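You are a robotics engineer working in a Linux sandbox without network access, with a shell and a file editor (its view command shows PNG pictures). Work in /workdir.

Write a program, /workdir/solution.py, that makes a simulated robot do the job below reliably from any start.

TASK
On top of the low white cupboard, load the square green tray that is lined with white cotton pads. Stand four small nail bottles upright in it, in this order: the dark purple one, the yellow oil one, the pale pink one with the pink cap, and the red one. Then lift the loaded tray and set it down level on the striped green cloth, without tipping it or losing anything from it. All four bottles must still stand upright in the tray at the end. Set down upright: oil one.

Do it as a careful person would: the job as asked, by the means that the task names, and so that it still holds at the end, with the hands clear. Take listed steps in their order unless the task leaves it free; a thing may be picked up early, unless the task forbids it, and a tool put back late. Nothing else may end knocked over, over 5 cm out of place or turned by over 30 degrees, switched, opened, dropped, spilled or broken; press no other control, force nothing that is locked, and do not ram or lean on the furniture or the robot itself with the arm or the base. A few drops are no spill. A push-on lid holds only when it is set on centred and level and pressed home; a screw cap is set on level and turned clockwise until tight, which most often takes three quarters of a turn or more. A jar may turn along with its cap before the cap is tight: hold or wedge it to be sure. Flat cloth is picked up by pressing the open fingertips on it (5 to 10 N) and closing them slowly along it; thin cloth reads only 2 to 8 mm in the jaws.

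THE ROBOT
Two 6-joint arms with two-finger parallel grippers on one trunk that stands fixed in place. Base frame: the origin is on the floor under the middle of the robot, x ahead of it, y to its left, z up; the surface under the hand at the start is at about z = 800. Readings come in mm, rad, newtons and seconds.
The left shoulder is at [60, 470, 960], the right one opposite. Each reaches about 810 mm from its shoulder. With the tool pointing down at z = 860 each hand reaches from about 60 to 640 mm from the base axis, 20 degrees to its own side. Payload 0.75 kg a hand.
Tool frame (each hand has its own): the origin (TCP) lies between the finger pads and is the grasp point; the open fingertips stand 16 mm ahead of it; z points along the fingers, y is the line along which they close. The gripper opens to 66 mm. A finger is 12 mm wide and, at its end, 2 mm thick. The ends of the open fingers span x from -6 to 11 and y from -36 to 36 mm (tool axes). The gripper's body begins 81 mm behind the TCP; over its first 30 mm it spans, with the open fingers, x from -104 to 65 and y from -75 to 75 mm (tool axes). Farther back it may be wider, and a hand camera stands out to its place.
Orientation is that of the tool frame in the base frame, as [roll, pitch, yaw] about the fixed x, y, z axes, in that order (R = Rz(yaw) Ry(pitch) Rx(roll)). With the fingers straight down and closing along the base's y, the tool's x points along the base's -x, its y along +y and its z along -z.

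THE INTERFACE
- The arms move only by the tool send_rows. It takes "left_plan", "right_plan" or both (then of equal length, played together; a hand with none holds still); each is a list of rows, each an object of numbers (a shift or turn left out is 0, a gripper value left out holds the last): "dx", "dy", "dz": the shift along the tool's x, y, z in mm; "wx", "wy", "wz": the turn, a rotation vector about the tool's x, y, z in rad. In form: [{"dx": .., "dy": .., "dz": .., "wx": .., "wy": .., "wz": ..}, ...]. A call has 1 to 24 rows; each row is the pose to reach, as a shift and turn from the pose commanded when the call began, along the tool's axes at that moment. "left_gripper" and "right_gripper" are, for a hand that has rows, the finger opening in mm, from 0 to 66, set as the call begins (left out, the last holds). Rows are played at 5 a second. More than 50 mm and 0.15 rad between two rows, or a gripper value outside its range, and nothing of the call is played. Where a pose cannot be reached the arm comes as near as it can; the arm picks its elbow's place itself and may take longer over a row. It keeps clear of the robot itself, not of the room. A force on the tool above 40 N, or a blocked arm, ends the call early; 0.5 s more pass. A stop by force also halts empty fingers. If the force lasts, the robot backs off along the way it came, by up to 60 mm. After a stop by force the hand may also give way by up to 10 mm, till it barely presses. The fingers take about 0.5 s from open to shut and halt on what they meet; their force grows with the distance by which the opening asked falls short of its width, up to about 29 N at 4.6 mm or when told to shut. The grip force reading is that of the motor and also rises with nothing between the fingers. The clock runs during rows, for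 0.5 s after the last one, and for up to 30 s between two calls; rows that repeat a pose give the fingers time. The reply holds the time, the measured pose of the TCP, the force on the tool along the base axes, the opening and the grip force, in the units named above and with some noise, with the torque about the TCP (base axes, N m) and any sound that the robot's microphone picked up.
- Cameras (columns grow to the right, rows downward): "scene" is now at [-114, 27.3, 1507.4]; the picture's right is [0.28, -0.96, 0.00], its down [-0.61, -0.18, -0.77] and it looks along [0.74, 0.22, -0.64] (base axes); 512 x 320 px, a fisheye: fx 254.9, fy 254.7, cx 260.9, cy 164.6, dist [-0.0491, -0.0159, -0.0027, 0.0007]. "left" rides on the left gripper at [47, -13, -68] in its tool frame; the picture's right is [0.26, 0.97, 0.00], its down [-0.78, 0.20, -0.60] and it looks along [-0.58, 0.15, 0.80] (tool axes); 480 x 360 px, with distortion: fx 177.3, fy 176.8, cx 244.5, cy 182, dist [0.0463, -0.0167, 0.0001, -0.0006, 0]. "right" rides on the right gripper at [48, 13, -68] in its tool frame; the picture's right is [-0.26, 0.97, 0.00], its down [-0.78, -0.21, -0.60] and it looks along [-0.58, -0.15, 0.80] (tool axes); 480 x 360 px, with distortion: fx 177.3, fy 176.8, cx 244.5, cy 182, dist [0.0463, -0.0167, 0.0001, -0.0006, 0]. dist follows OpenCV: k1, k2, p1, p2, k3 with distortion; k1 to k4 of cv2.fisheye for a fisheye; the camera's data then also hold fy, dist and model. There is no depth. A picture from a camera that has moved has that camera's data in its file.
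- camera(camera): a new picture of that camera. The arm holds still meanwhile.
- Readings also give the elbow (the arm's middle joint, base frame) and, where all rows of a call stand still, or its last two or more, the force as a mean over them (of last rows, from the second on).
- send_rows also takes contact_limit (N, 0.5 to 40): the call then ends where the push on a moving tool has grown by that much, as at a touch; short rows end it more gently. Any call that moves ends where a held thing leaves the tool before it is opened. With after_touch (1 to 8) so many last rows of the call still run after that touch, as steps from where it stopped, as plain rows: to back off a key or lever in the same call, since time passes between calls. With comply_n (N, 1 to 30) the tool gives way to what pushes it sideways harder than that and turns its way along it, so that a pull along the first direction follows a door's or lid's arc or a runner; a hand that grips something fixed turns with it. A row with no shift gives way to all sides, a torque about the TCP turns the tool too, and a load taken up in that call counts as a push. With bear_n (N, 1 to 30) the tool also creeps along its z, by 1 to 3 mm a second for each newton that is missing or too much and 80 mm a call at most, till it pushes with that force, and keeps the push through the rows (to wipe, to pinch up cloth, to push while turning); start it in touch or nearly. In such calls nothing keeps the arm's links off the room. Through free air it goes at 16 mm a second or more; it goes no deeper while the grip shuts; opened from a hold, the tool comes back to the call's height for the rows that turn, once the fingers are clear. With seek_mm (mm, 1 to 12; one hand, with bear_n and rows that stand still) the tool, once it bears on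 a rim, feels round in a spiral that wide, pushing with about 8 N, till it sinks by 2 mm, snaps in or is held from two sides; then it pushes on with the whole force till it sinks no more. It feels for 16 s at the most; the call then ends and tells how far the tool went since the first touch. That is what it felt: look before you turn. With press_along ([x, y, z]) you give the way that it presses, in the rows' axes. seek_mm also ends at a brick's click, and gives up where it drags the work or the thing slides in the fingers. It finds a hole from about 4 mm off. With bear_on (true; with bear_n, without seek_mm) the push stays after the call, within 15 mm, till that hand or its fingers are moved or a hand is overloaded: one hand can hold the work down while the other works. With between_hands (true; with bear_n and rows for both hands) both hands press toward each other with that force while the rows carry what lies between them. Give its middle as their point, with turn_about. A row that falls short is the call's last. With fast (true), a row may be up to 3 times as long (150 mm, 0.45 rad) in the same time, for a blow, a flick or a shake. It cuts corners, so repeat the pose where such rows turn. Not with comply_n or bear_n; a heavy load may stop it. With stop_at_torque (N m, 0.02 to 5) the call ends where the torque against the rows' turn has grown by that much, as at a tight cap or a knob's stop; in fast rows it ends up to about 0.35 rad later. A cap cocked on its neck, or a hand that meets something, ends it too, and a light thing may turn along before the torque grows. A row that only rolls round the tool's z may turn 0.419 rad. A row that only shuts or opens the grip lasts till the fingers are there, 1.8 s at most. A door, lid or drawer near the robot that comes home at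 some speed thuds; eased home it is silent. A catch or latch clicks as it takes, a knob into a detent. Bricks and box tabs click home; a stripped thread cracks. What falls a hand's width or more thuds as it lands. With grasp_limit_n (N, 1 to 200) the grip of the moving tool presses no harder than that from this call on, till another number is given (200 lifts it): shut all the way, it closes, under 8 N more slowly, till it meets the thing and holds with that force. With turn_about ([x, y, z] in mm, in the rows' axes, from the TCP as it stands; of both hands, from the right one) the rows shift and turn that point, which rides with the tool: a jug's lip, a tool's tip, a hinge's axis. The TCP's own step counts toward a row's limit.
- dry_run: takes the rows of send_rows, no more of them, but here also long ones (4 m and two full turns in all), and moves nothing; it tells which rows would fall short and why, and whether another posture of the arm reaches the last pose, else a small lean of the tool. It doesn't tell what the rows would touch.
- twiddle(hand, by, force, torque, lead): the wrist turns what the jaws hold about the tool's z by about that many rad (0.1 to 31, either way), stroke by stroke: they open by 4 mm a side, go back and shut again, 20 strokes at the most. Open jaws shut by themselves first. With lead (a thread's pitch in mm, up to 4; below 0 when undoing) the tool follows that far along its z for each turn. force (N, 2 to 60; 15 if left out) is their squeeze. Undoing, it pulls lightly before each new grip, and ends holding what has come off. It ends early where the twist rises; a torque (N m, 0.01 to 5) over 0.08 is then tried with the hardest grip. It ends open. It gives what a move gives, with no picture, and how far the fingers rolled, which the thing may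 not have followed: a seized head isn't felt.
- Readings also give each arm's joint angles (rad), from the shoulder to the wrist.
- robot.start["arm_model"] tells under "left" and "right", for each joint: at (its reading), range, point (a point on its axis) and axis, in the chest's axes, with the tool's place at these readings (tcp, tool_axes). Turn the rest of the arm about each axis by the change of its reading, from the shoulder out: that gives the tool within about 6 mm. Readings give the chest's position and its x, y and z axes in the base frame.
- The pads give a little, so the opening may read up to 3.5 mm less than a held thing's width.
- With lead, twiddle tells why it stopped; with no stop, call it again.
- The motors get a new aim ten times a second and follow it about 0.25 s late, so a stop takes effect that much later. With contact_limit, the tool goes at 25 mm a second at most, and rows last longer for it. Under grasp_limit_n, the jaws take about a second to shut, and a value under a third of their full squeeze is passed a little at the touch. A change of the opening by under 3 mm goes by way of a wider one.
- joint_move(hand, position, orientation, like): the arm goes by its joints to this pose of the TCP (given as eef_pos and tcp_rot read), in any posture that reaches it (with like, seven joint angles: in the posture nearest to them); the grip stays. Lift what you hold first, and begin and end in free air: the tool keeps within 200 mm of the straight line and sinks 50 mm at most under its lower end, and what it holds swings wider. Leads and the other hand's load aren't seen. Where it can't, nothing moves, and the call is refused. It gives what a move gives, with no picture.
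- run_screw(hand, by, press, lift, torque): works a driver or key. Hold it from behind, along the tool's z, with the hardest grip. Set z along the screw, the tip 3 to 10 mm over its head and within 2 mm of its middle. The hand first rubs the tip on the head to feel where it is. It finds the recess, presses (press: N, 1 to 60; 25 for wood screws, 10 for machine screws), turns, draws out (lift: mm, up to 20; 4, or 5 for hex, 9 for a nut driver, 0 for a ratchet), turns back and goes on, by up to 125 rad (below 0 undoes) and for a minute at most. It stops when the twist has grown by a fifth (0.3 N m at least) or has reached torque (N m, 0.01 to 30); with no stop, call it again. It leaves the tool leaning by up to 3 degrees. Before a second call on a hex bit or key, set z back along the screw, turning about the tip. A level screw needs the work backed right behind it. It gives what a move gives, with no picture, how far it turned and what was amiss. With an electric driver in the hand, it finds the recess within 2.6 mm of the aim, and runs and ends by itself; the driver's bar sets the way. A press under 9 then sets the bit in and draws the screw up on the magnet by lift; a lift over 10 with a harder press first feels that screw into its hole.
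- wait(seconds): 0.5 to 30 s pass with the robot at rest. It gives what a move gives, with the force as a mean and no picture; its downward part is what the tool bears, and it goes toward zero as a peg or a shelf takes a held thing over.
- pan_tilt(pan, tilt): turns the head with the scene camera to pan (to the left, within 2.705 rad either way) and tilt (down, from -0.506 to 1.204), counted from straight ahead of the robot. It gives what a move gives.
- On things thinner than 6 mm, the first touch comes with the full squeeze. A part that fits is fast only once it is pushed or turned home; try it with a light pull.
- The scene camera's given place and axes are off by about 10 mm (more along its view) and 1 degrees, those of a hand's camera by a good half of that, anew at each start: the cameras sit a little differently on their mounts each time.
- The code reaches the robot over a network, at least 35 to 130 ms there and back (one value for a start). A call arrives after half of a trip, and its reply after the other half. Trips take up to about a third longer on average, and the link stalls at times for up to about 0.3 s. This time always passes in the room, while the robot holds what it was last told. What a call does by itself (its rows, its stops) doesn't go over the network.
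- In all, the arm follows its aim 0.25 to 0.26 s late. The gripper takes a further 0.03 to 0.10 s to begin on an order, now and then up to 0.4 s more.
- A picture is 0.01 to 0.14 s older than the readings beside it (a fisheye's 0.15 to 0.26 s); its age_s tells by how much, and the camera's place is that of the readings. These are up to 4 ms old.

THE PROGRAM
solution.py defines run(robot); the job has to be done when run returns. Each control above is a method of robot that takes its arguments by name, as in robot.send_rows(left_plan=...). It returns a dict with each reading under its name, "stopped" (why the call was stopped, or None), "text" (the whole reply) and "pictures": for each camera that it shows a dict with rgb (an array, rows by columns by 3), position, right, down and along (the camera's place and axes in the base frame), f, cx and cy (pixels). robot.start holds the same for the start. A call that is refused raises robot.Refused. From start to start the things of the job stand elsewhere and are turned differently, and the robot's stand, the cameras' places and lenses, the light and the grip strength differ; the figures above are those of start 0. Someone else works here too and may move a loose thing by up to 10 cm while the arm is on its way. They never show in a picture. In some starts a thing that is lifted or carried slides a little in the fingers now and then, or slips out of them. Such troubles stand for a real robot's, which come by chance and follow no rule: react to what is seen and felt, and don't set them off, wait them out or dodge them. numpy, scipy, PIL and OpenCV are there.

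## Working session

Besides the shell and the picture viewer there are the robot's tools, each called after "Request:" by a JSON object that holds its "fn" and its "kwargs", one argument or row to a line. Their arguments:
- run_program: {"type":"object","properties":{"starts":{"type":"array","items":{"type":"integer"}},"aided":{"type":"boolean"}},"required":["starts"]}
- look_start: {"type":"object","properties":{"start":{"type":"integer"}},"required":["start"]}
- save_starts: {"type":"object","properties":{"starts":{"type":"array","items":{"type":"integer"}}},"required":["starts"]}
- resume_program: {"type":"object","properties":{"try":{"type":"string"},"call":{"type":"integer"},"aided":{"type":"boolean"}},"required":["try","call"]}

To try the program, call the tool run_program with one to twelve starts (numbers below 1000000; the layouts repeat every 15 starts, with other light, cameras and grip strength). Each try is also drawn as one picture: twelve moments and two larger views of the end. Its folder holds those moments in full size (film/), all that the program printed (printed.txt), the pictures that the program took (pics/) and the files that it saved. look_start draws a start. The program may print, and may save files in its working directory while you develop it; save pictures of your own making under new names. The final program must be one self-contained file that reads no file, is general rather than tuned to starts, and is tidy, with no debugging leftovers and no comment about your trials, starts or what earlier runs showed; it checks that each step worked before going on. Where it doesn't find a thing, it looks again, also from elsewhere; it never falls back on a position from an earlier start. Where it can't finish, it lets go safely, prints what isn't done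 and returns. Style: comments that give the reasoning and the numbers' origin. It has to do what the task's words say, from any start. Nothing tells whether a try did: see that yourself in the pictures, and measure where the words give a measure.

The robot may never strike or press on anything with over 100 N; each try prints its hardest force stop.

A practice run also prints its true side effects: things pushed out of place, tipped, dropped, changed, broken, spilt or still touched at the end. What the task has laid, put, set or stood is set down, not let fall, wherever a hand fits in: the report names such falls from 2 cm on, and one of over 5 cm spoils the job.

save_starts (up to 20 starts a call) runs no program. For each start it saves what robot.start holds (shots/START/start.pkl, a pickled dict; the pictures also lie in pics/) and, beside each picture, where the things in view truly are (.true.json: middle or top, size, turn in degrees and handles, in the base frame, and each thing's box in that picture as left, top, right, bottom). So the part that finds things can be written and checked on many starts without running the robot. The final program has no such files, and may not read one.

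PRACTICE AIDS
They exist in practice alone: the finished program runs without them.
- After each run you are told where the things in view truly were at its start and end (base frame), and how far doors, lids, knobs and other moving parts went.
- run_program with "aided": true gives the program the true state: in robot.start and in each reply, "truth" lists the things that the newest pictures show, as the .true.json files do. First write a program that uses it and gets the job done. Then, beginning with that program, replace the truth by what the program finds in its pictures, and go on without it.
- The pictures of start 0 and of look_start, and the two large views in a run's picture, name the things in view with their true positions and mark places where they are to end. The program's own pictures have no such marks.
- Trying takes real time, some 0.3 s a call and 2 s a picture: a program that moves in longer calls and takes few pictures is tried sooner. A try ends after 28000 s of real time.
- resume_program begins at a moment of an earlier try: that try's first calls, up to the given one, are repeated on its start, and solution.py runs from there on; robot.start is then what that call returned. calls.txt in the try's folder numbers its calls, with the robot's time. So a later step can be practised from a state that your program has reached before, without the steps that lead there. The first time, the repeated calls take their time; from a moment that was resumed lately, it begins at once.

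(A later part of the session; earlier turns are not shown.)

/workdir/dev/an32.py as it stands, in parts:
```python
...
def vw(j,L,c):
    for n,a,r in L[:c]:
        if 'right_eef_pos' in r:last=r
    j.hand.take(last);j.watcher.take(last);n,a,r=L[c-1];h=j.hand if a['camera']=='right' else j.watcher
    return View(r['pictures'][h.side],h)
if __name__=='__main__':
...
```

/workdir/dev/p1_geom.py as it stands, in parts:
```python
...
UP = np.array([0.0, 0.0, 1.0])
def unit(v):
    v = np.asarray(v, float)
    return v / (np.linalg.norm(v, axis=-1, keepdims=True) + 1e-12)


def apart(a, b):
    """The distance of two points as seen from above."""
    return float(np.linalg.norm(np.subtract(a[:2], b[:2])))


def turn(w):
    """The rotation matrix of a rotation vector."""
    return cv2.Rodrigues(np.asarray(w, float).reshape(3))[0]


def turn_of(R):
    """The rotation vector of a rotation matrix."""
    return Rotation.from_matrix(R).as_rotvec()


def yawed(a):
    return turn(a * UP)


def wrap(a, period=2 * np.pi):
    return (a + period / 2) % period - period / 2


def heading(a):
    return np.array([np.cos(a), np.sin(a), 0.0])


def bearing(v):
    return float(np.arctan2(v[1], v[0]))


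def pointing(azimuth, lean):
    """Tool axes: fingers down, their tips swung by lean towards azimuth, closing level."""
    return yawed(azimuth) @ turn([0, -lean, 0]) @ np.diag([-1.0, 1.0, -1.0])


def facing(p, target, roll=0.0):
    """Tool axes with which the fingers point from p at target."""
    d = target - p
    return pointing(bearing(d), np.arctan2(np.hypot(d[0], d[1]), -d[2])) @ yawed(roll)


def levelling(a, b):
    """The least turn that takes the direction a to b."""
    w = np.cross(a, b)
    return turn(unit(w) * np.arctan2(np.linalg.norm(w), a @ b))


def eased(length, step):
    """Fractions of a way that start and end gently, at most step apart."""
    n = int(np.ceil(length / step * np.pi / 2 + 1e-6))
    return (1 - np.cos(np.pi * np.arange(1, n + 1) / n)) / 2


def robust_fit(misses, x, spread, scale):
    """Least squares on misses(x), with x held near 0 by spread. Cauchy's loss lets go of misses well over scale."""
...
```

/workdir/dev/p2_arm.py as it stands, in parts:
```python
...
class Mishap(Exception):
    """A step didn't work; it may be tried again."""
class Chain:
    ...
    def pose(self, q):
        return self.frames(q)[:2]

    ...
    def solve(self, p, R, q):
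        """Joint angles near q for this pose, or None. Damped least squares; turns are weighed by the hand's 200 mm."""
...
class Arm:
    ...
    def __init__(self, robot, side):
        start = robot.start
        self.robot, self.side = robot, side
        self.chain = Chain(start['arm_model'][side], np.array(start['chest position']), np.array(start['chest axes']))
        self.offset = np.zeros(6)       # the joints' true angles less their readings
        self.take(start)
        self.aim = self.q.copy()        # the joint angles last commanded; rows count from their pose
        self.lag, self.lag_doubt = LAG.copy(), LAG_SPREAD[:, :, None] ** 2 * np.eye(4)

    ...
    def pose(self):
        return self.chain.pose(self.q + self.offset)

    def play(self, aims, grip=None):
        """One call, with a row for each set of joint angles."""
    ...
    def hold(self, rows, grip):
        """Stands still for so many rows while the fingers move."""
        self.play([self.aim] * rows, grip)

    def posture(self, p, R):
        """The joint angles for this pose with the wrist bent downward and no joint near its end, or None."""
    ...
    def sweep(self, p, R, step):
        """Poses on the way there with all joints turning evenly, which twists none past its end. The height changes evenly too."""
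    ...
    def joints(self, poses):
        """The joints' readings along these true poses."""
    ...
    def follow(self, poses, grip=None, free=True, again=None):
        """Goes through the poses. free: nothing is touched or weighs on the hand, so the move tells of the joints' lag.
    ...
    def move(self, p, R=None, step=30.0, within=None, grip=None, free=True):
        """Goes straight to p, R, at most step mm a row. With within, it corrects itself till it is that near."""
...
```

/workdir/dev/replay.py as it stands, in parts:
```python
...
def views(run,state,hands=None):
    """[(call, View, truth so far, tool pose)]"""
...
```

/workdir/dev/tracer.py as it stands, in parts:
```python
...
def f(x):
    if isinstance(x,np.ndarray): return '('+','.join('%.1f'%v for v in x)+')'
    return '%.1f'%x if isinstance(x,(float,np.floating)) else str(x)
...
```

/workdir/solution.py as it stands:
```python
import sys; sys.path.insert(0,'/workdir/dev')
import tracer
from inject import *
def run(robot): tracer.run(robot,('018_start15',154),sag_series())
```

```bash
cd /workdir/dev; cat > p3_view.py <<'E'
from p2_arm import *
#--
# ---------------------------------------------------------------- The hands' cameras

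# A finger in the tool frame, with y counted from its inner face, as measured in the hand camera's pictures:
# the corners of its outline round the tip, and its sections at six heights.
FINGER = np.array([[15.6, 16.2, -15.0], [10.4, 0.0, 16.0], [0.0, 0.0, 16.0], [-14.5, 3.9, -25.0]])
FINGER_SECTIONS = [(16, (0, 10.4), (0, 2)), (-15, (-12, 16.5), (3, 17.5)), (-27, (-18, 18), (4, 22)),
                   (-42, (-26, 27), (5, 27)), (-55, (-25, 27), (6, 30)), (-70, (-21, 21), (7, 29))]
FINGER_HULL = np.array([[[x, y, z] for x in xs for y in ys] for z, xs, ys in FINGER_SECTIONS], float)
FINGER_END = np.array([5.2, 0.0, 16.0])     # the middle between the fingers' ends
# A hand camera is given as off by a good half of 10 mm and 1 degree.
MOUNT_SPREAD = np.array([7.0, 7.0, 7.0, 0.01, 0.01, 0.01])
# The hand is given as off by 2 to 6 degrees; this shares them out over the joints. The forearm's roll has the most play.
OFFSET_SPREAD = np.radians([1.5, 1.0, 1.0, 3.0, 1.2, 1.5])


def sample(image, uv):
    if image.ndim == 3:
        return np.stack([sample(image[..., k], uv) for k in range(3)], -1)
    return map_coordinates(image, [uv[..., 1], uv[..., 0]], order=1, mode='nearest')


def normals(uv, ahead):
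    """Unit vectors across the picture's lines from uv to ahead."""
    t = unit(ahead - uv)
    return np.stack([t[..., 1], -t[..., 0]], -1)


def fingers(points, width):
    """Points of one finger, placed on both at this opening."""
    one = points + [0, width / 2, 0]
    return one, one * [1, -1, 1]


def camera_axes(picture):
    return Rotation.from_matrix(np.c_[picture['right'], picture['down'], picture['along']]).as_matrix()


def balanced(rgb):
    """The picture scaled so that white is 1, 1, 1. The commonest tint of its brightest third is taken for the cupboard's."""
    soft = cv2.GaussianBlur(rgb, (0, 0), 2)[::3, ::3].reshape(-1, 3)
    light = soft.mean(1)
    bright = light >= np.percentile(light, 65)
    tint = soft[bright] / (light[bright, None] + 1e-3)
    white = np.median(tint, 0)
    for _ in range(3):
        near = np.linalg.norm(tint - white, axis=1) < 0.05
        white = np.median(tint[near], 0) if near.sum() > 20 else white
    return (rgb / (white * np.median(light[bright]) + 1e-3)).astype(np.float32)


class View:
    """A picture from a hand's camera, with the place from which it was truly taken."""

    def __init__(self, picture, hand):
        self.picture, self.hand, self.q, self.width = picture, hand, hand.q.copy(), hand.width
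        self.rgb = balanced(picture['rgb'].astype(np.float32))
        self.size = np.array(self.rgb.shape[1::-1])
        self.light = cv2.GaussianBlur(self.rgb.mean(2), (0, 0), 0.7)
        # How much each pixel is like a cap, from 0 to 1. Black: dark in red, but not the tray's dark green.
        # Pink: a little redder than green, but neither brown (lacking blue) nor the polish's red (lacking green).
        r, g, b = np.moveaxis(cv2.GaussianBlur(self.rgb, (0, 0), 0.6), -1, 0)
        self.black = np.clip(1 - np.maximum(r, 2 * g - r) / 0.7, 0, 1)
        self.pink = np.clip(np.minimum(r - g, 0.28 + 2 * (b - g)) / (r + g + 0.2), 0, 0.2) / 0.16 \
            * np.clip(4 * g / (r + 0.01) - 1, 0, 1)
        # The arm may have crept since its last readings; the camera's given place tells the joint angles of the moment.
        R = camera_axes(picture) @ hand.mount_R.T
        q = hand.chain.solve(np.array(picture['position']) - R @ hand.mount_p, R, hand.q)
        if q is not None:
            self.q = q
        self.update()

    def update(self):
        """Takes the camera's place, and the part of the picture that the fingers leave free, from the calibration."""
        self.place, self.axes = self.hand.camera(self.q)
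        free = np.ones(self.light.shape, np.uint8)
        for finger in fingers(FINGER_HULL, self.width):
            uv = np.clip(self.tool_pixels(finger), -3000, 3000).astype(np.int32)
            for k in range(len(uv) - 1):
                cv2.fillConvexPoly(free, cv2.convexHull(uv[k:k + 2].reshape(-1, 2)), 0)
        self.free = cv2.erode(free, np.ones((5, 5), np.uint8))

    def lens(self, points):
        """Pixels of points given in the camera's axes."""
        c, d = self.picture, self.picture['dist']
        x, y = np.moveaxis(points[..., :2] / np.maximum(points[..., 2:], 1.0), -1, 0)
        r2 = np.minimum(x * x + y * y, 3.2)     # the picture's corners; beyond them the polynomial folds back
        k = 1 + r2 * (d[0] + r2 * (d[1] + r2 * d[4]))
        u = x * k + 2 * d[2] * x * y + d[3] * (r2 + 2 * x * x)
        v = y * k + 2 * d[3] * x * y + d[2] * (r2 + 2 * y * y)
        return np.stack([c['f'] * u + c['cx'], c['fy'] * v + c['cy']], -1)

    def pixels(self, points):
        return self.lens((points - self.place) @ self.axes)

    def tool_pixels(self, points, mount=None):
        """Pixels of points given in the tool frame."""
        p, R = self.hand.camera_on_tool(mount)
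        return self.lens((points - p) @ R)

    def shows(self, uv):
        """Which pixels lie in the picture and off the fingers."""
        inside = ((uv > 2) & (uv < self.size - 3)).all(-1)
        i = np.clip(np.round(uv), 0, self.size - 1).astype(int)
        return inside & (self.free[i[..., 1], i[..., 0]] > 0)

    def behind(self, points, bottles):
        """Which points the bottles hide."""
        sight = points[:, None] + np.arange(3, 150, 5.0)[:, None] * unit(self.place - points)[:, None]
        return np.any([b.distance(sight).min(1) < 3 for b in bottles] + [np.zeros(len(points), bool)], 0)

    def teal(self, ground):
        """Green less red, and 0 on a ground with this much green over red, whether that is lit or shaded."""
        return cv2.GaussianBlur(self.rgb[..., 1] - ground * self.rgb[..., 0], (0, 0), 0.6)


def find_edges(image, uv, normal, span, rate):
    """Seeks, within span pixels along each normal, the best place where the image falls.
    rate(before, fall, after) scores the places. Gives the pixels found and their scores."""
    s = np.arange(-span - 3, span + 3.01, 0.25)
    along = normal[:, ::-1] * [1, -1]
    line = uv[:, None] + s[:, None] * normal[:, None]
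    profile = np.mean([sample(image, line + k * along[:, None]) for k in (-1, 0, 1)], 0)
    fall = -4 * gaussian_filter1d(profile, 2, axis=1, order=1)
    peak = (np.abs(s) <= span) & (fall >= np.roll(fall, 1, 1)) & (fall >= np.roll(fall, -1, 1))
    score = np.where(peak, rate(np.roll(profile, 10, 1), fall, np.roll(profile, -10, 1)), -1)
    row, i = np.arange(len(uv)), np.clip(score.argmax(1), 1, len(s) - 2)
    a, b, c = fall[row, i - 1], fall[row, i], fall[row, i + 1]
    at = s[i] + 0.25 * np.clip((a - c) / (2 * (a - 2 * b + c) - 1e-9), -1, 1)      # the top of a parabola
    return uv + at[:, None] * normal, score[row, i]


class Hand(Arm):
    """An arm with its camera."""

    def __init__(self, robot, side):
        super().__init__(robot, side)
        picture, (p, R) = robot.start['pictures'][side], self.pose()
        self.mount_p, self.mount_R = (picture['position'] - p) @ R, R.T @ camera_axes(picture)
        self.mount = np.zeros(6)        # the camera's true shift and turn from its given place on the tool
        self.mount_seen = None          # what the fingers' outline says of that, and its weight

    def camera_on_tool(self, mount=None):
        mount = self.mount if mount is None else mount
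        return self.mount_p + mount[:3], turn(mount[3:]) @ self.mount_R

    def camera(self, q, offset=None, mount=None):
        p, R = self.chain.pose(q + (self.offset if offset is None else offset))
        place, axes = self.camera_on_tool(mount)
        return p + R @ place, R @ axes

    def look(self):
        return View(self.robot.camera(camera=self.side)['pictures'][self.side], self)


def finger_outline(width):
    """Points on both fingers' outlines (tool frame), and the outline's direction at each."""
    points, tangents = [], []
    for sign, ends in zip((1, -1), fingers(FINGER, width)):
        for k, part in enumerate((np.linspace(0.1, 0.9, 14), np.linspace(0.3, 0.7, 5), np.linspace(0.1, 0.9, 14))):
            points.append(ends[k] + part[:, None] * (ends[k + 1] - ends[k]))
            tangents.append(np.tile(sign * unit(ends[k + 1] - ends[k]), (len(part), 1)))
    return np.vstack(points), np.vstack(tangents)


def fit_mount(hand, views):
    """Finds where the camera truly sits from the outline of the black fingertips. True if it did."""
    def outward(view, points, tangents, mount):
        uv = view.tool_pixels(points, mount)
        return uv, -normals(uv, view.tool_pixels(points + 0.1 * tangents, mount))

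    # First roughly: of all shifts within three times the spread, the one with dark inside the outline and light outside.
    shifts = np.stack(np.meshgrid(*[np.arange(-21, 22, 2.0)] * 3), -1).reshape(-1, 1, 3)
    score = 0
    for view in views:
        points, tangents = (a[::2] for a in finger_outline(view.width))
        _, normal = outward(view, points, tangents, np.zeros(6))
        uv = view.tool_pixels(points - shifts, np.zeros(6))
        image = np.minimum(cv2.GaussianBlur(view.light, (0, 0), 2), 0.6)
        score = score + (sample(image, uv + 3 * normal) - sample(image, uv - 3 * normal)).sum(1)
    mount = np.r_[shifts[score.argmax(), 0], 0, 0, 0]
    for span in (8, 4, 2):
        found = []
        for view in views:
            points, tangents = finger_outline(view.width)
            uv, normal = outward(view, points, tangents, mount)
            uv, score = find_edges(-view.light, uv, normal, span, lambda a, fall, b: fall * (a > -0.4))
            ok = score > 0.05
            found.append((view, points[ok], uv[ok], normal[ok]))

        def misses(x):
            return np.concatenate([((v.tool_pixels(p, x) - uv) * n).sum(1) for v, p, uv, n in found] + [0.5 * x / MOUNT_SPREAD])
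        fit = least_squares(misses, mount, loss='soft_l1', f_scale=0.4, x_scale=MOUNT_SPREAD)
        mount = fit.x
    if (np.abs(fit.fun[:-6]) < 0.8).sum() < 0.6 * len(views) * len(finger_outline(0)[0]):
        return False
    hand.mount = mount
    # The errors are alike all along an edge, so each counts as a whole pixel, though they scatter by a tenth.
    hand.mount_seen = mount, np.linalg.cholesky(fit.jac.T @ fit.jac).T
    return True


# ---------------------------------------------------------------- The tray and the cloth

# The tray is 130 x 130 x 12 mm, with walls 3 mm thick and its padded floor 2 mm up. Its pose is that of its underside's middle.
TRAY_HALF, TRAY_HIGH, TRAY_FLOOR = 65.0, 12.0, 2.0
WALL = TRAY_HALF - 1.5          # from the tray's middle to a wall's
SIDES = np.array([[1.0, 0, 0], [0, 1.0, 0], [-1.0, 0, 0], [0, -1.0, 0]])
# The cloth is 200 x 200 x 5 mm, and between its stripes a fifth greener than red.
CLOTH_HALF, CLOTH_HIGH, CLOTH_GREEN = 100.0, 5.0, 1.2
# Things are sought all over the level that the right hand reaches, on a grid of 3 mm: about a pixel from afar.
MAP_STEP = 3.0
MAP_X, MAP_Y = np.arange(150, 760, MAP_STEP), np.arange(-600, 400, MAP_STEP)


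def corners(tray):
    return [tray[0] + TRAY_HALF * tray[1] @ (n + np.cross(UP, n)) for n in SIDES]


def off_middle(points, square):
    """How far the points are from the middle of the tray or cloth, along the farther of its two axes."""
    return np.abs((points - square[0]) @ square[1])[..., :2].max(-1)


def tray_outline(eye):
    """Points on the tray's outline (tray frame), and their walls: a wall's foot where its outer face shows, else its top."""
    s = np.linspace(-60, 60, 40)[:, None]
    points = [TRAY_HALF * n + s * np.cross(UP, n) + UP * (0 if eye @ n > TRAY_HALF else TRAY_HIGH) for n in SIDES]
    return np.vstack(points), np.repeat(np.arange(4), len(s))


class TrayFit:
    """The tray's pose, fitted from p, R to its green outline in the views.
    spans: how many pixels each round seeks the edges; spread: how far the tray may be shifted and turned;
    ground: green over red of what lies round it. good: edges were found both ways; sure: on three walls or more."""

    def __init__(self, views, p, R, spans=(8, 4, 2.5), spread=(20, 20, 2, 0.01, 0.01, 0.1), ground=1.0, bottles=()):
        self.p, self.R, self.good, self.sure = p, R, False, False
        x = np.zeros(6)

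        def misses(x):
            return np.concatenate([((v.pixels(p + x[:3] + points @ (turn(x[3:]) @ R).T) - uv) * n).sum(1)
                                   for v, points, uv, n in self.edges])
        for span in spans:
            self.edges, walls, expected = [], [], 0
            for view in views:
                points, wall = tray_outline(self.R.T @ (view.place - self.p))
                world = self.p + points @ self.R.T
                uv = view.pixels(world)
                normal = normals(uv, view.pixels(world + np.cross(UP, SIDES[wall]) @ self.R.T))
                normal *= np.sign(((view.pixels(world + SIDES[wall] @ self.R.T) - uv) * normal).sum(1))[:, None]
                # The robot is black: where the picture is, the other arm hides the tray.
                shown = view.shows(uv) & ~view.behind(world, bottles) & (sample(view.light, uv + 3 * normal) > 0.2)
                uv, score = find_edges(view.teal(ground), uv, normal, span, lambda a, fall, b: fall - 0.3 * np.abs(b))
                ok = shown & (score > 0.012) & view.shows(uv) & (sample(view.light, uv + 3 * normal) > 0.2)
                self.edges.append((view, points[ok], uv[ok], normal[ok]))
                walls, expected = np.r_[walls, wall[ok]], expected + shown.sum()
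            if len(walls) < 12:
                return
            x = robust_fit(misses, x, np.array(spread, float), span / 6)
            self.p, self.R = p + x[:3], turn(x[3:]) @ R
        close = np.abs(misses(x)) < 1.0
        parts = np.split(close, np.cumsum([len(e[1]) for e in self.edges]))
        self.edges = [(e[0], *(a[ok] for a in e[1:])) for e, ok in zip(self.edges, parts)]
        counts = np.bincount(walls[close].astype(int), minlength=4)
        self.good = min(counts[::2].sum(), counts[1::2].sum()) >= 10 and close.sum() >= 0.5 * expected
        self.sure = self.good and np.sort(counts)[1] >= 8 and close.sum() >= 0.6 * expected


def level_grid(xs, ys, z):
    return np.stack(np.meshgrid(xs, ys, [z], indexing='ij'), -1)[:, :, 0]


def from_above(views, z, value):
    """Maps value(rgb) on the level z; near and steep views count most. Gives the map and where any view shows it."""
    grid, total, weight = level_grid(MAP_X, MAP_Y, z), 0, 0
    for view in views:
        uv = view.pixels(grid).astype(np.float32)
        rgb = cv2.remap(cv2.GaussianBlur(view.rgb, (0, 0), 0.8), uv[..., 0], uv[..., 1], cv2.INTER_LINEAR)
        away = np.linalg.norm(grid - view.place, axis=-1)
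        w = view.shows(uv) * (view.place[2] - z) / away ** 3 * (away < 6 * (view.place[2] - z))
        total, weight = total + w * value(rgb), weight + w
    return (total / (weight + 1e-12)).astype(np.float32), (weight > 0).astype(np.float32)


def tealness(rgb):
    """How much greener than red, up to the tray's 0.2; nothing where blue is lacking too, as in leaf green."""
    r, g, b = np.moveaxis(rgb, -1, 0)
    return np.clip(np.minimum(g - r, 1.5 * (b - r)) / (g + r + 0.15), 0, 0.2)


def match(image, seen, pattern, half, least_seen):
    """Finds a square pattern(u, v) -> (value, weight) in a map, by correlation over the part that is seen.
    Gives the correlation, the place and the turn."""
    steps = int(half * 1.42 / MAP_STEP)
    x, y = np.meshgrid(*[np.arange(-steps, steps + 1) * MAP_STEP] * 2, indexing='ij')
    best = -1, None, None
    for a in np.radians(np.arange(0, 90, 5)):
        u, v = np.abs(x * np.cos(a) + y * np.sin(a)), np.abs(y * np.cos(a) - x * np.sin(a))
        value, weight = map(np.float32, pattern(u, v))
        weight /= weight.sum()

        def mean(picture, kernel):
            return cv2.filter2D(picture * seen, -1, kernel * weight, borderType=cv2.BORDER_CONSTANT)
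        n = np.maximum(mean(1, 1), 1e-3)
        mi, mv = mean(image, 1) / n, mean(1, value) / n
        spread = (np.maximum(mean(image * image, 1) / n - mi * mi, 0) + 1e-4) \
            * (np.maximum(mean(1, value * value) / n - mv * mv, 0) + 1e-3)
        score = (mean(image, value) / n - mi * mv) / np.sqrt(spread) * n ** 0.3 * (n > least_seen)
        i, j = np.unravel_index(score.argmax(), score.shape)
        if score[i, j] > best[0]:
            best = score[i, j], np.array([MAP_X[i], MAP_Y[j], 0]), a
    return best


def tray_pattern(u, v):
    """A green frame and cross round four white pads of 50 mm, on a ground that isn't green. The pads lie a few mm askew."""
    far, near = np.maximum(u, v), np.minimum(u, v)
    return (far < 67) & ((far > 55) | (near < 5)), (far < 78) & ~((near > 4) & (near < 11) & (far < 55))


def seek_tray(views, table):
    """The tray's rough pose, or None. Bottles in it spoil the pattern, so a weak match will do; TrayFit has the last word."""
    score, p, a = match(*from_above(views, table + TRAY_HIGH / 2, tealness), tray_pattern, 78, 0.3)
    return (p + table * UP, yawed(a)) if score > 0.35 else None


def cloth_pattern(u, v):
    """A greenish square on a ground that isn't; only its border counts, as the tray may stand on it."""
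    far = np.maximum(u, v)
    return far < CLOTH_HALF, (far > CLOTH_HALF - 45) & (far < CLOTH_HALF + 15)


def seek_cloth(views, table, tray):
    """The cloth's pose, or None. Its stripes are made to count no more than the pale green between them."""
    image, seen = from_above(views, table + 3, lambda rgb: np.minimum(tealness(rgb), 0.05) * 4)
    seen *= off_middle(level_grid(MAP_X, MAP_Y, table), tray) > TRAY_HALF + 6
    score, p, a = match(image, seen, cloth_pattern, CLOTH_HALF + 15, 0.4)
    return (p + table * UP, yawed(a)) if score > 0.5 else None


def calibrate(hands, fits, table):
    """Finds the joints' offsets and the cameras' mounts under which the tray lies still and level in all the fits.
    Gives the tray's pose, and for each fit its edges' mean miss in pixels."""
    start = [np.r_[h.offset, h.mount] for h in hands] + [fits[-1].p[:2], [table, bearing(fits[-1].R[:, 0])]]
    scale = np.r_[np.tile(np.r_[OFFSET_SPREAD, MOUNT_SPREAD], len(hands)), 5, 5, 5, 0.02]

    def misses(x):
        out = []
        for fit in fits:
            view, points, uv, normal = fit.edges[0]
            k = 12 * hands.index(view.hand)
            place, axes = view.hand.camera(view.q, x[k:k + 6], x[k + 6:k + 12])
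            R = yawed(x[-1] + np.round((bearing(fit.R[:, 0]) - x[-1]) / (np.pi / 2)) * np.pi / 2)
            seen = view.lens((points[::3] @ R.T + x[-4:-1] - place) @ axes)
            out.append(((seen - uv[::3]) * normal[::3]).sum(1))
        for hand, own in zip(hands, x[:-4].reshape(-1, 12)):
            out += [own[:6] / OFFSET_SPREAD, hand.mount_seen[1] @ (own[6:] - hand.mount_seen[0])]
        return np.concatenate(out + [[(x[-2] - table) / 4]])       # the cupboard's height is known to some 4 mm
    best = least_squares(misses, np.concatenate(start), x_scale=scale, loss='soft_l1', f_scale=2.0, max_nfev=20)
    for hand, own in zip(hands, best.x[:-4].reshape(-1, 12)):
        hand.offset, hand.mount = own[:6], own[6:]
    ends = np.cumsum([len(f.edges[0][1][::3]) for f in fits])
    return (best.x[-4:-1], yawed(best.x[-1])), [np.abs(part).mean() for part in np.split(best.fun, ends)[:-1]]


class Pinch:
    """The tray as the fingers hold it by a wall. The camera rides with them, so the green cross on the tray's floor
    stays where it is in its pictures unless the tray moves in the fingers."""

    def __init__(self, view, tray, bottles):
        p, R = view.hand.pose()
        self.p, self.R, self.squeeze = (tray[0] - p) @ R, R.T @ tray[1], view.hand.squeeze
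        s = np.arange(-57, 58, 2.0)
        floor = tray[0] + level_grid(s, s, TRAY_FLOOR).reshape(-1, 3) @ tray[1].T
        self.floor = (floor[view.shows(view.pixels(floor)) & ~view.behind(floor, bottles)] - p) @ R
        self.patterns = [self.pattern(view, image, np.zeros(6)) for image in self.images(view)]

    @staticmethod
    def images(view):
        """From coarse to fine; the coarsest blur spans a sag of about 10 degrees."""
        green = tealness(cv2.GaussianBlur(view.rgb, (0, 0), 1.5)) * view.free
        return [cv2.GaussianBlur(green, (0, 0), blur) for blur in (12, 6, 3)]

    def pattern(self, view, image, x):
        """The floor's green, with the tray shifted and turned by x about the fingers' end."""
        green = sample(image, view.tool_pixels(FINGER_END + x[:3] + (self.floor - FINGER_END) @ turn(x[3:]).T))
        return (green - green.mean()) / (green.std() + 1e-6)

    def sag(self, view):
        """How far the tray has turned since the fingers shut. Their flat pads let it neither yaw nor shift across them."""
        x, spread = np.zeros(6), np.array([2, 0.2, 2, 0.1, 0.1, 0.003])
        for image, pattern in zip(self.images(view), self.patterns):
            x = robust_fit(lambda x: self.pattern(view, image, x) - pattern, x, spread, 0.5)
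        return np.linalg.norm(x[3:])
E
cat > p4_find.py <<'E'
from p3_view import *
#--
# ---------------------------------------------------------------- The bottles

# All four bottles have one shape: a round body, a neck, and a tall cap that tapers (heights over the foot, and radii).
BODY_RADIUS, BODY_HIGH, CAP_RADIUS, CAP_MIDDLE, CAP_TOP = 15.0, 33.0, 9.5, 55.0, 75.0
CAP_PROFILE = [35.5, 47.0, 73.3, CAP_TOP], [9.3, 9.35, 7.7, 6.8]
CAP_TAPER = 0.125               # by the profile, the cap is so much thinner for each mm up
# The liquids' colours, as the angle of (red less green, blue less green). The fourth bottle is told by its pink cap.
LIQUID_HUE, PINK_HUE = {'purple': 0.65, 'oil': -1.3, 'red': 0.0}, 0.8
FALLEN_TILT = 0.65              # beyond this its weight lies outside its foot
# How far a fit may shift and turn a guess: three lengths and three angles.
STANDING, FALLEN = (15, 15, 1.5, 0.01, 0.01, 0.01), (15, 15, 6, 0.12, 0.12, 0.2)


class Bottle:
    """A bottle by the middle of its foot and the direction of its cap."""

    def __init__(self, kind, foot, axis=UP):
        self.kind, self.foot, self.axis = kind, np.asarray(foot, float), unit(axis)
        self.support = 0.0      # how many edges in the pictures bear it out

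    def at(self, height):
        return self.foot + np.multiply.outer(height, self.axis)

    def tilt(self):
        return float(np.arccos(np.clip(self.axis[2], -1, 1)))

    def fallen(self):
        return self.tilt() > FALLEN_TILT

    def varied(self, shift, w=(0, 0, 0)):
        """Shifted, and turned about the middle of the cap."""
        axis = turn(w) @ self.axis
        return Bottle(self.kind, self.at(CAP_MIDDLE) + shift - CAP_MIDDLE * axis, axis)

    def placed(self, p, R):
        """The bottle, given in the frame p, R, in the base frame."""
        return Bottle(self.kind, p + R @ self.foot, R @ self.axis)

    def seen_from(self, p, R):
        """The bottle in the frame p, R."""
        return Bottle(self.kind, (self.foot - p) @ R, self.axis @ R)

    def points(self):
        """Four rings on its surface."""
        rings = (BODY_RADIUS, 0), (BODY_RADIUS, BODY_HIGH), (CAP_RADIUS, CAP_MIDDLE), (CAP_RADIUS, CAP_TOP)
        points = [r * heading(a) + h * UP for a in np.arange(12) * np.pi / 6 for r, h in rings]
        return self.foot + points @ levelling(UP, self.axis).T

    def distance(self, points, parts=((BODY_RADIUS, BODY_HIGH), (CAP_RADIUS, CAP_TOP))):
        """From each point to the bottle, taken as two cylinders; below 0 inside."""
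        d = points - self.foot
        h = d @ self.axis
        r = np.sqrt(np.maximum((d * d).sum(-1) - h * h, 0))
        gaps = [(r - radius, np.maximum(h - high, -h)) for radius, high in parts]
        return np.min([np.hypot(np.maximum(a, 0), np.maximum(b, 0)) + np.minimum(np.maximum(a, b), 0) for a, b in gaps], 0)

    def hides(self, points, eye):
        """Which points of its cap the body hides."""
        sight = points[:, None] + np.arange(2, 40, 3.0)[:, None] * unit(eye - points)[:, None]
        return self.distance(sight, [(BODY_RADIUS, BODY_HIGH)]).min(1) < 0

    def outline(self, eye):
        """Points on the cap's outline as seen from eye, 9 on each side and 5 on each end, and the outward direction at each."""
        side = unit(np.cross(self.axis, eye - self.foot))
        near, high = np.cross(side, self.axis), (eye - self.foot) @ self.axis
        h = np.linspace(38, 71, 9)
        r = np.interp(h, *CAP_PROFILE)[:, None]
        points, outward = [self.at(h) + r * side, self.at(h) - r * side], [np.tile(side, (9, 1)), np.tile(-side, (9, 1))]
        a = np.linspace(-0.8, 0.8, 5)[:, None]
        for end, sign in ((0, -1), (-1, 1)):
            h, r = CAP_PROFILE[0][end], CAP_PROFILE[1][end]
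            ring = np.sin(a) * side + np.cos(a) * near * (-sign if high > h else sign)
            points.append(self.at(h) + r * ring)
            out = np.cross(np.cross(self.axis, ring), unit(points[-1] - eye))
            outward.append(unit(out * np.sign(out @ self.axis)[:, None] * sign))
        return np.vstack(points), np.vstack(outward)

    def hue(self, views):
        """The liquid's colour in the views: its hue and its strength."""
        total, n = np.zeros(3), 0
        for view in views:
            side = unit(np.cross(self.axis, view.place - self.foot))
            near = np.cross(side, self.axis)
            if self.fallen():
                points = self.at(np.arange(4.0, 25, 4))[:, None] + np.outer([-9, -3, 3, 9], side)
            else:       # from above, the liquid shows through the shoulder, over the label
                arc = [11 * (np.cos(a) * near + np.sin(a) * side) for a in np.linspace(-1.1, 1.1, 5)]
                points = self.at(np.array([21.0, 24.0, 27.0]))[:, None] + arc
            uv = view.pixels(points).reshape(-1, 2)
            uv = uv[view.shows(uv)]
            total, n = total + sample(view.rgb, uv).sum(0), n + len(uv)
        r, g, b = total / max(n, 1)
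        return np.arctan2(b - g, r - g), np.hypot(b - g, r - g) / (r + g + b + 0.1)

    def right_colour(self, views):
        """The pink one is pale. The others have some colour, and are nearer to their own hue than to another's."""
        hue, strength = self.hue(views)
        if self.kind == 'pink':
            return strength < 0.1
        off = {kind: abs(wrap(hue - own)) for kind, own in LIQUID_HUE.items()}
        return strength > 0.04 and min(off, key=off.get) == self.kind and off[self.kind] < 0.7


def fit_cap(views, guess, spread=STANDING, axes=np.eye(3), others=()):
    """Fits the cap's outline, which is much plainer than the glass's. spread: how far the guess may be shifted along,
    and turned about, the axes. Gives the bottle and the views that agree with it."""
    x, spread, bottle = np.zeros(6), np.array(spread, float), guess
    for reach in (6.0, 3.0, 1.5):       # how many mm each round seeks the edges
        found = []
        for view in views:
            points, outward = bottle.outline(view.place)
            uv = view.pixels(points)
            step = view.pixels(points + outward) - uv
            scale, normal = np.median(np.linalg.norm(step, axis=1)), unit(step)
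            shown = view.shows(uv) & ~bottle.hides(points, view.place) & ~view.behind(points, others)
            if shown.sum() < 10:
                continue
            # The pink cap's pale top counts as much as its side, and so does the side that the fingers shade black.
            image = np.maximum(np.minimum(1.4 * view.pink, 1), view.black) if guess.kind == 'pink' else view.black
            blends = sample(image, uv + 3 * normal) > 0.62      # against a deep shadow no edge can be asked for
            uv, score = find_edges(image, uv, normal, max(reach * scale, 1.5), lambda a, fall, b: fall * (a > 0.4) * (a - b > 0.15))
            shown &= (score > 0.04) | ~blends
            found.append((view, shown & (score > 0.04), uv, normal, shown, scale))
        if sum(f[1].sum() for f in found) < 8:
            return guess, []

        def misses(x):
            varied = guess.varied(axes @ x[:3], axes @ x[3:])
            return [((v.pixels(varied.outline(v.place)[0]) - uv) * n).sum(1)[ok] for v, ok, uv, n, *_ in found]
        x = robust_fit(lambda x: np.concatenate(misses(x)), x, spread, reach / 2)
        bottle = guess.varied(axes @ x[:3], axes @ x[3:])
    # A view agrees if most of what it shows of the outline is met within 0.75 mm or a good pixel, on both sides and on an end.
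    agree = []
    for (view, ok, _, _, shown, scale), miss in zip(found, misses(x)):
        close = np.zeros(len(ok), bool)
        close[ok] = np.abs(miss) < max(1.3, 0.75 * scale)
        met, asked = np.add.reduceat([close, shown], [0, 9, 18, 23], axis=1, dtype=int)
        if met.sum() >= max(0.6 * asked.sum(), 8) and (met[:2] >= np.minimum(asked[:2] // 2, 3)).all() and met[2:].max() >= 3:
            agree.append(view)
            bottle.support += np.exp(-miss ** 2).sum()
    return bottle, agree


def cap_scores(views, kind, feet, axis):
    """For each of feet: how much the views show a cap there, and none beside it or past its ends. Far views count less."""
    total, count, middle = 0, 0, feet + CAP_MIDDLE * axis
    for view in views:
        sight = unit(view.place - middle)
        side = unit(np.cross(axis, sight))
        up = np.cross(sight, side)
        # Half the cap's length as seen: its ends are discs, which add to it when seen from above.
        half = 19.8 * (up @ axis)[..., None] * up + 8 * np.abs(sight @ axis)[..., None] * up
        image = view.pink if kind == 'pink' else view.black

        def at(offset):
            uv = view.pixels(middle + offset).astype(np.float32)
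            return cv2.remap(image, uv[..., 0], uv[..., 1], cv2.INTER_LINEAR), view.shows(uv)
        inside, shown = zip(*map(at, (half - 4 * up, 4 * up - half, 5 * side, -5 * side)))
        outside = [value * seen for value, seen in map(at, (half + 4 * up, -4 * up - half, 14 * side, -14 * side))]
        shown = np.all(shown, 0) * 250 / np.maximum(np.linalg.norm(middle - view.place, axis=-1), 250)
        total = total + shown * np.clip((np.min(inside, 0) + np.mean(inside, 0)) / 2 - np.mean(outside, 0), 0, 1)
        count = count + shown
    return (total / (count + 0.5)).astype(np.float32)


def attitudes(rests, step):
    """Each (height of the foot, rise of the axis), turned all round in steps of so many degrees."""
    return [(height, np.cos(rise) * heading(a) + np.sin(rise) * UP)
            for height, rise in rests for a in np.radians(np.arange(0, 360, step))]


UPRIGHT = [(0.0, UP)]
FLAT = attitudes([(BODY_RADIUS, 0.0)], 15)
# On the tray's wall a bottle can rest with its cap, its shoulder or its foot, or lean against it.
PROPPED = attitudes([(16, 0.14), (15, 0.36), (27, -0.26)], 15) + attitudes([(7, 1.15)], 30)


def guess_bottles(views, kind, table, near=None, radius=40, ways=UPRIGHT, others=()):
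    """Places of a bottle with the right colour, the likeliest first: anywhere, or with its cap within radius of near."""
    xs, ys = (MAP_X, MAP_Y) if near is None else (c + np.arange(-radius, radius + 1, MAP_STEP) for c in near[:2])
    grid, guesses = level_grid(xs, ys, table), []
    for height, axis in ways:
        feet = grid + height * UP - CAP_MIDDLE * axis * [1, 1, 0]
        score = cap_scores(views, kind, feet, axis)
        peaks = (score == cv2.dilate(score, np.ones((7, 7), np.uint8))) & (score > 0.12)
        guesses += [(s, Bottle(kind, foot, axis)) for s, foot in zip(score[peaks], feet[peaks])]
    for _, guess in sorted(guesses, key=lambda g: -g[0])[:60 * len(ways)]:
        inside = guess.at(np.array([BODY_HIGH / 2, CAP_MIDDLE]))
        if all(b.distance(inside).min() > 0 for b in others) and guess.right_colour(views):
            yield guess


def seek_bottle(views, kind, table, near=None, radius=40, ways=UPRIGHT, others=()):
    """Of the guesses that two views agree on (or the only one), the best borne out; else None."""
    found = []
    for guess in islice(guess_bottles(views, kind, table, near, radius, ways, others), 6 if ways is UPRIGHT else 24):
        bottle, agree = fit_cap(views, guess, STANDING if guess.tilt() == 0 else FALLEN, others=others)
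        if len(agree) >= min(2, len(views)) and bottle.right_colour(agree):
            # The pink cap looks much the same from either end; the body's faint pink tells which way it lies.
            hue, strength = bottle.hue(agree)
            pinkish = min(strength, 0.025) * np.cos(hue - PINK_HUE) if kind == 'pink' else 0
            found.append((bottle.support * (1 + 15 * pinkish), bottle))
    return max(found, key=lambda f: f[0])[1] if found else None
E
```

```text
(no output)
```

```bash
cd /workdir/dev; cat > p5_plan.py <<'E'
from p4_find import *
#--
# ---------------------------------------------------------------- Plans for the right hand

PAD = np.array([5.0, 0.0, 11.0])    # the middle of the fingertips' pads, tool frame
GRIP_HEIGHT = 60.0      # on the cap; the fingers then stay over the neighbours' bodies
CARRY = 22.0            # a carried bottle's foot clears the tray's walls by 10 mm, and it would not fall far
SLACK = 24.0            # nearer to the stretched arm, the joints' friction reads as a force that stops the move
ROOM = 12.0             # twice what the soft arm may stray from its way
LEG = 40.0              # a bottle is carried so far between two checks of the grip
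# Openings: round a cap of 19 mm with room for error, just free of it between its neighbours, and astride a wall of 3 mm.
OPEN_PICK, OPEN_PLACE, OPEN_WALL, OPEN_WIDE = 46.0, 32.0, 13.0, 66.0
RAISE_LEAN = np.radians(38)     # standing a bottle up turns the hand by 90 degrees; so it leans about as much before as after
MOST_TURN = np.radians(25)      # the tray is squared to the cloth, but stays under the 30 degrees that count as turned
SAG = np.radians(1.0)           # the pads give about so much under the loaded tray


def hand_points(width):
    """Points on the right hand's fingers, rail, camera and bracket (tool frame), from the given sizes and the pictures."""
    sections = [a + t * (b - a) for a, b in zip(FINGER_HULL, FINGER_HULL[1:]) for t in (0, 1 / 3, 2 / 3)]
    finger = np.array([c[k] + t * (c[k + 2] - c[k]) for c in sections for k in (0, 1) for t in np.linspace(0, 1, 4)])
    rail = [[x, y, z] for x in (-21, 0, 21) for y in np.linspace(-75, 75, 13) for z in (-72, -95)]
    camera = [[x, y, z] for x, z in ((41, -73), (54, -64), (60, -72), (65, -81)) for y in (3, 15, 27)]
    bracket = [[x, y, z] for x, z in ((-55, -105), (-80, -105), (-104, -105), (-104, -135)) for y in (-25, 0, 25)]
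    return np.vstack([*fingers(finger, width), rail, camera, bracket])


HAND = {width: hand_points(width) for width in (OPEN_PICK, OPEN_PLACE, OPEN_WALL)}


def grip_height(held):
    """How high over its foot the pads hold a bottle given in the tool frame."""
    return (PAD - held.foot) @ held.axis


def gripped(bottle):
    """The bottle (tool frame) as the shut fingers hold it: in their middle plane."""
    height, axis = grip_height(bottle), unit(bottle.axis * [1, 0, 1])
    return Bottle(bottle.kind, bottle.at(height) * [1, 0, 1] - height * axis, axis)


def room(points, others):
    """The least distance from points to the other bottles."""
    return min([b.distance(points).min() for b in others] + [100.0])


def rim_distance(points, tray):
    """The least distance from points to the tray's walls."""
    return np.maximum(np.abs(off_middle(points, tray) - WALL) - 1.5, points[:, 2] - tray[0][2] - TRAY_HIGH).min()


def merit(free):
    """What so much room is worth, in mm: more than ROOM nothing more, the last few millimetres much.
    The plans weigh each radian of an awkward pose against a few mm of it."""
    return min(free, ROOM) - 3 * max(5 - free, 0)


def plan_pick(chain, bottle, others):
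    """The best way to take a standing bottle by its cap. The hand leans as little as lets it reach,
    but by 18 degrees, so that its camera sees the cap from the side. Gives (merit, p, R) or None."""
    cap, options = bottle.at(GRIP_HEIGHT), []
    for swing in np.radians([0, 12, -12, 24, -24, 36, -36, 50, -50]):
        for lean in np.radians(np.arange(18, 71, 2)):
            R = pointing(bearing(cap - chain.shoulder) + swing, lean)
            p = cap - R @ PAD
            if chain.slack(p + CARRY * UP, R) >= SLACK:
                options.append((merit(room(p + HAND[OPEN_PICK] @ R.T, others)) - 3 * abs(swing) - 12 * lean, p, R))
                break
    return max(options, key=lambda o: o[0], default=None)


def plan_place(chain, held, R, spot, others):
    """The best way to stand the held bottle on spot, turning only about the vertical. Gives (merit, p, R) or None."""
    R, options = levelling(R @ held.axis, UP) @ R, []
    radial = bearing(spot - chain.shoulder) - bearing(np.cross(R[:, 1], UP))
    for swing in np.radians([0, 15, -15, 30, -30, 45, -45, 60, -60]):
        turned = yawed(radial + swing) @ R
        p = spot - turned @ held.foot
        if chain.slack(p + CARRY * UP, turned) >= SLACK:
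            options.append((merit(room(p + HAND[OPEN_PLACE] @ turned.T, others)) - 4 * abs(swing), p, turned))
    return max(options, key=lambda o: o[0], default=None)


def plan_spots(chain, waiting, spots, loaded):
    """Of all ways to share out the free spots, takes the one that leaves the hand the most room
    and the bottles the freest ways. Gives the first waiting bottle's spot."""
    def total(order):
        value, placed = 0, list(loaded)
        for k, (bottle, spot) in enumerate(zip(waiting, order)):
            others = placed + waiting[k + 1:]
            pick = plan_pick(chain, bottle, others)
            if pick:
                place = plan_place(chain, bottle.seen_from(*pick[1:]), pick[2], spot, others)
                way = np.linspace(bottle.foot, spot, 20) + CARRY * UP
                value += pick[0] + (place[0] if place else -100) + 0.3 * min(room(way, others), 35)
            placed.append(Bottle(bottle.kind, spot))
        return value
    return max(permutations(spots, min(len(waiting), len(spots))), key=total)[0]


def plan_carry(chain, held, start, goal, others):
    """The shortest low way for the held bottle round the others, straight or by one corner.
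    Gives its poses, at most LEG apart, or None."""
    (p0, R0), (p1, R1) = start, goal
    a, b, w = p0 + R0 @ held.foot, p1 + R1 @ held.foot, turn_of(R1 @ R0.T)
    points = np.vstack([HAND[OPEN_PLACE], held.points()])
    need = min(ROOM, room(p0 + points @ R0.T, others) - 1, room(p1 + points @ R1.T, others) - 1)

    def length(corner):
        return np.linalg.norm(corner - a) + np.linalg.norm(corner - b)

    def poses(corner, step):
        marks = [0, np.linalg.norm(corner - a), length(corner)]
        for begin, end in zip(marks, marks[1:]):
            for s in np.linspace(begin, end, int((end - begin) / step) + 2)[1:]:
                R = turn(w * s / (marks[2] + 1e-6)) @ R0
                yield np.array([np.interp(s, marks, k) for k in zip(a, corner, b)]) - R @ held.foot, R
    # No corner lies far ahead of or behind the ends: other things stand at the back, and in front is the cupboard's edge.
    steps = np.arange(-192, 193, 16.0)
    ways = [c for c in level_grid(steps, steps, 0).reshape(-1, 3) + (a + b) / 2 if abs(2 * c[0] - a[0] - b[0]) < abs(a[0] - b[0]) + 90]
    for corner in sorted(ways, key=lambda c: length(c) + 0.01 * np.linalg.norm(2 * c - a - b)):
        if all(chain.slack(p, R) >= SLACK - 8 and room(p + points @ R.T, others) >= need for p, R in poses(corner, 8)):
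            return list(poses(corner, LEG)) if length(corner) > LEG else [goal]
    return None


def plan_raise(hand, bottle, others, tray):
    """How to stand a lying bottle up where it is: the hand takes the cap leaning towards the foot, lifts it clear,
    and turns it over the foot's edge. Gives the hand's poses, the grasp first, or None."""
    R = pointing(bearing(bottle.axis), -RAISE_LEAN)
    p = bottle.at(GRIP_HEIGHT) - R @ PAD
    edge, w = bottle.foot - BODY_RADIUS * UP, turn_of(levelling(bottle.axis, UP))
    if off_middle(edge, tray) < TRAY_HALF + 3 * BODY_RADIUS:
        return None
    poses = [(p, R)] + [(edge + ROOM * UP + turn(t * w) @ (p - edge), turn(t * w) @ R) for t in np.r_[0, eased(90, 6)]]
    points = np.vstack([HAND[OPEN_PICK], bottle.seen_from(p, R).points()])
    for p, R in poses[::3] + [poses[-1], (p + 80 * UP, R)]:
        cloud = p + points @ R.T
        if hand.chain.slack(p, R) < SLACK or min(room(cloud, others), rim_distance(cloud, tray)) < 8 or hand.posture(p, R) is None:
            return None
    return poses


def fallen_grasps(chain, bottle, others, tray, floor, back):
    """Ways to take a fallen bottle by its cap or its body, the best first, as (opening, p, R).
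    Beyond x = back stand other things, up to 140 mm high."""
    level, options = unit(bottle.axis * [1, 1, 0]), []
    pitches, rolls = np.radians(np.arange(-48, 49, 12)), np.radians(np.arange(-45, 46, 9))
    for sign, skew, pitch, roll in product((1, -1), (0, 0.4, -0.4), pitches, rolls):
        R = yawed(skew) @ turn(roll * level) @ pointing(bearing(sign * level), pitch)
        for height, width in ((GRIP_HEIGHT, OPEN_PLACE), (CAP_TOP - 7, OPEN_PLACE), (BODY_HIGH / 2, OPEN_PICK)):
            p = bottle.at(height) - R @ PAD
            if chain.slack(p + 60 * UP, R) < SLACK:
                continue
            rise = max(floor + 3 - (p + HAND[width] @ R.T)[:, 2].min(), 0)      # keeps the lower finger off the floor
            p[2] += rise
            cloud = np.vstack([p + (HAND[width] - [0, 0, k]) @ R.T for k in (0, 25)])
            behind = np.maximum(back - cloud[:, 0], cloud[:, 2] - floor - 140).min()
            free = min(room(cloud, others), 3 * rim_distance(cloud, tray), behind)      # grazing the tray does no harm
            if rise < 5 and free > 1:
                cost = 15 * abs(skew) + 5 * abs(roll) + 2 * abs(pitch) + rise + 0.1 * abs(height - GRIP_HEIGHT)
                options.append((merit(free) - cost, width, p, R))
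    return [option[1:] for option in sorted(options, key=lambda o: -o[0])]


def plan_fetch(hand, bottle, grasps, beds, others):
    """The first of the grasps from which a fallen bottle can be laid as one of beds; the joints are to turn little.
    Gives (opening, grasp, laying pose) or None."""
    for width, p, R in grasps:
        start = hand.posture(p, R)
        if start is None or hand.posture(p + 90 * UP, R) is None:
            continue
        held, ends = gripped(bottle.seen_from(p, R)), []
        axis = R @ held.axis
        for bed in beds:
            turned = yawed(bearing(bed.axis) - bearing(axis)) @ levelling(axis, unit(axis * [1, 1, 0])) @ R
            there = bed.foot - turned @ held.foot
            end = hand.posture(there, turned)
            if end is not None and hand.chain.slack(there + 90 * UP, turned) > SLACK \
                    and room(there + HAND[width] @ turned.T, others) > ROOM:
                ends.append((np.abs(end - start).sum(), there, turned))
        if ends:
            return width, (p, R), min(ends, key=lambda e: e[0])[1:]
    return None


def tray_spots(tray, wall):
    """Four places on the pads, alike on both sides of the grip so that the tray hangs level.
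    The two by the wall that will be gripped stand back and apart, which leaves room for the inner finger."""
    out, along = SIDES[wall], np.cross(UP, SIDES[wall])
    return [tray[0] + tray[1] @ (v * out + s * u * along + TRAY_FLOOR * UP) for v, u in ((-36, 32), (15, 39)) for s in (1, -1)]


def plan_tray(hand, tray, cloth, bottles):
    """The best grip on the middle of a wall, fingers down, from which the hand reaches the cloth too.
    Without bottles, it reckons with them on their spots. Gives (wall, p, R, the tray's turn) or None."""
    by, options = np.clip(wrap(bearing(cloth[1][:, 0]) - bearing(tray[1][:, 0]), np.pi / 2), -MOST_TURN, MOST_TURN), []
    for wall, sign, shift in product(range(4), (1, -1), (0, 3, -3, 6, -6, 10, -10)):
        out = tray[1] @ SIDES[wall]
        along = np.cross(UP, out)
        R = turn(SAG * along) @ pointing(bearing(sign * along), 0)
        p = tray[0] + WALL * out + shift * along + TRAY_FLOOR * UP - R @ FINGER_END
        ends = [(p + 60 * UP, R), (cloth[0] + yawed(by) @ (p - tray[0]), yawed(by) @ R)]
        slack = min(hand.chain.slack(*end) for end in ends)
        roll = max(abs(wrap(bearing(-axes[:, 0]) - bearing(place - hand.chain.shoulder))) for place, axes in ends)
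        free = room(p + HAND[OPEN_WALL] @ R.T, bottles or [Bottle('', spot) for spot in tray_spots(tray, wall)])
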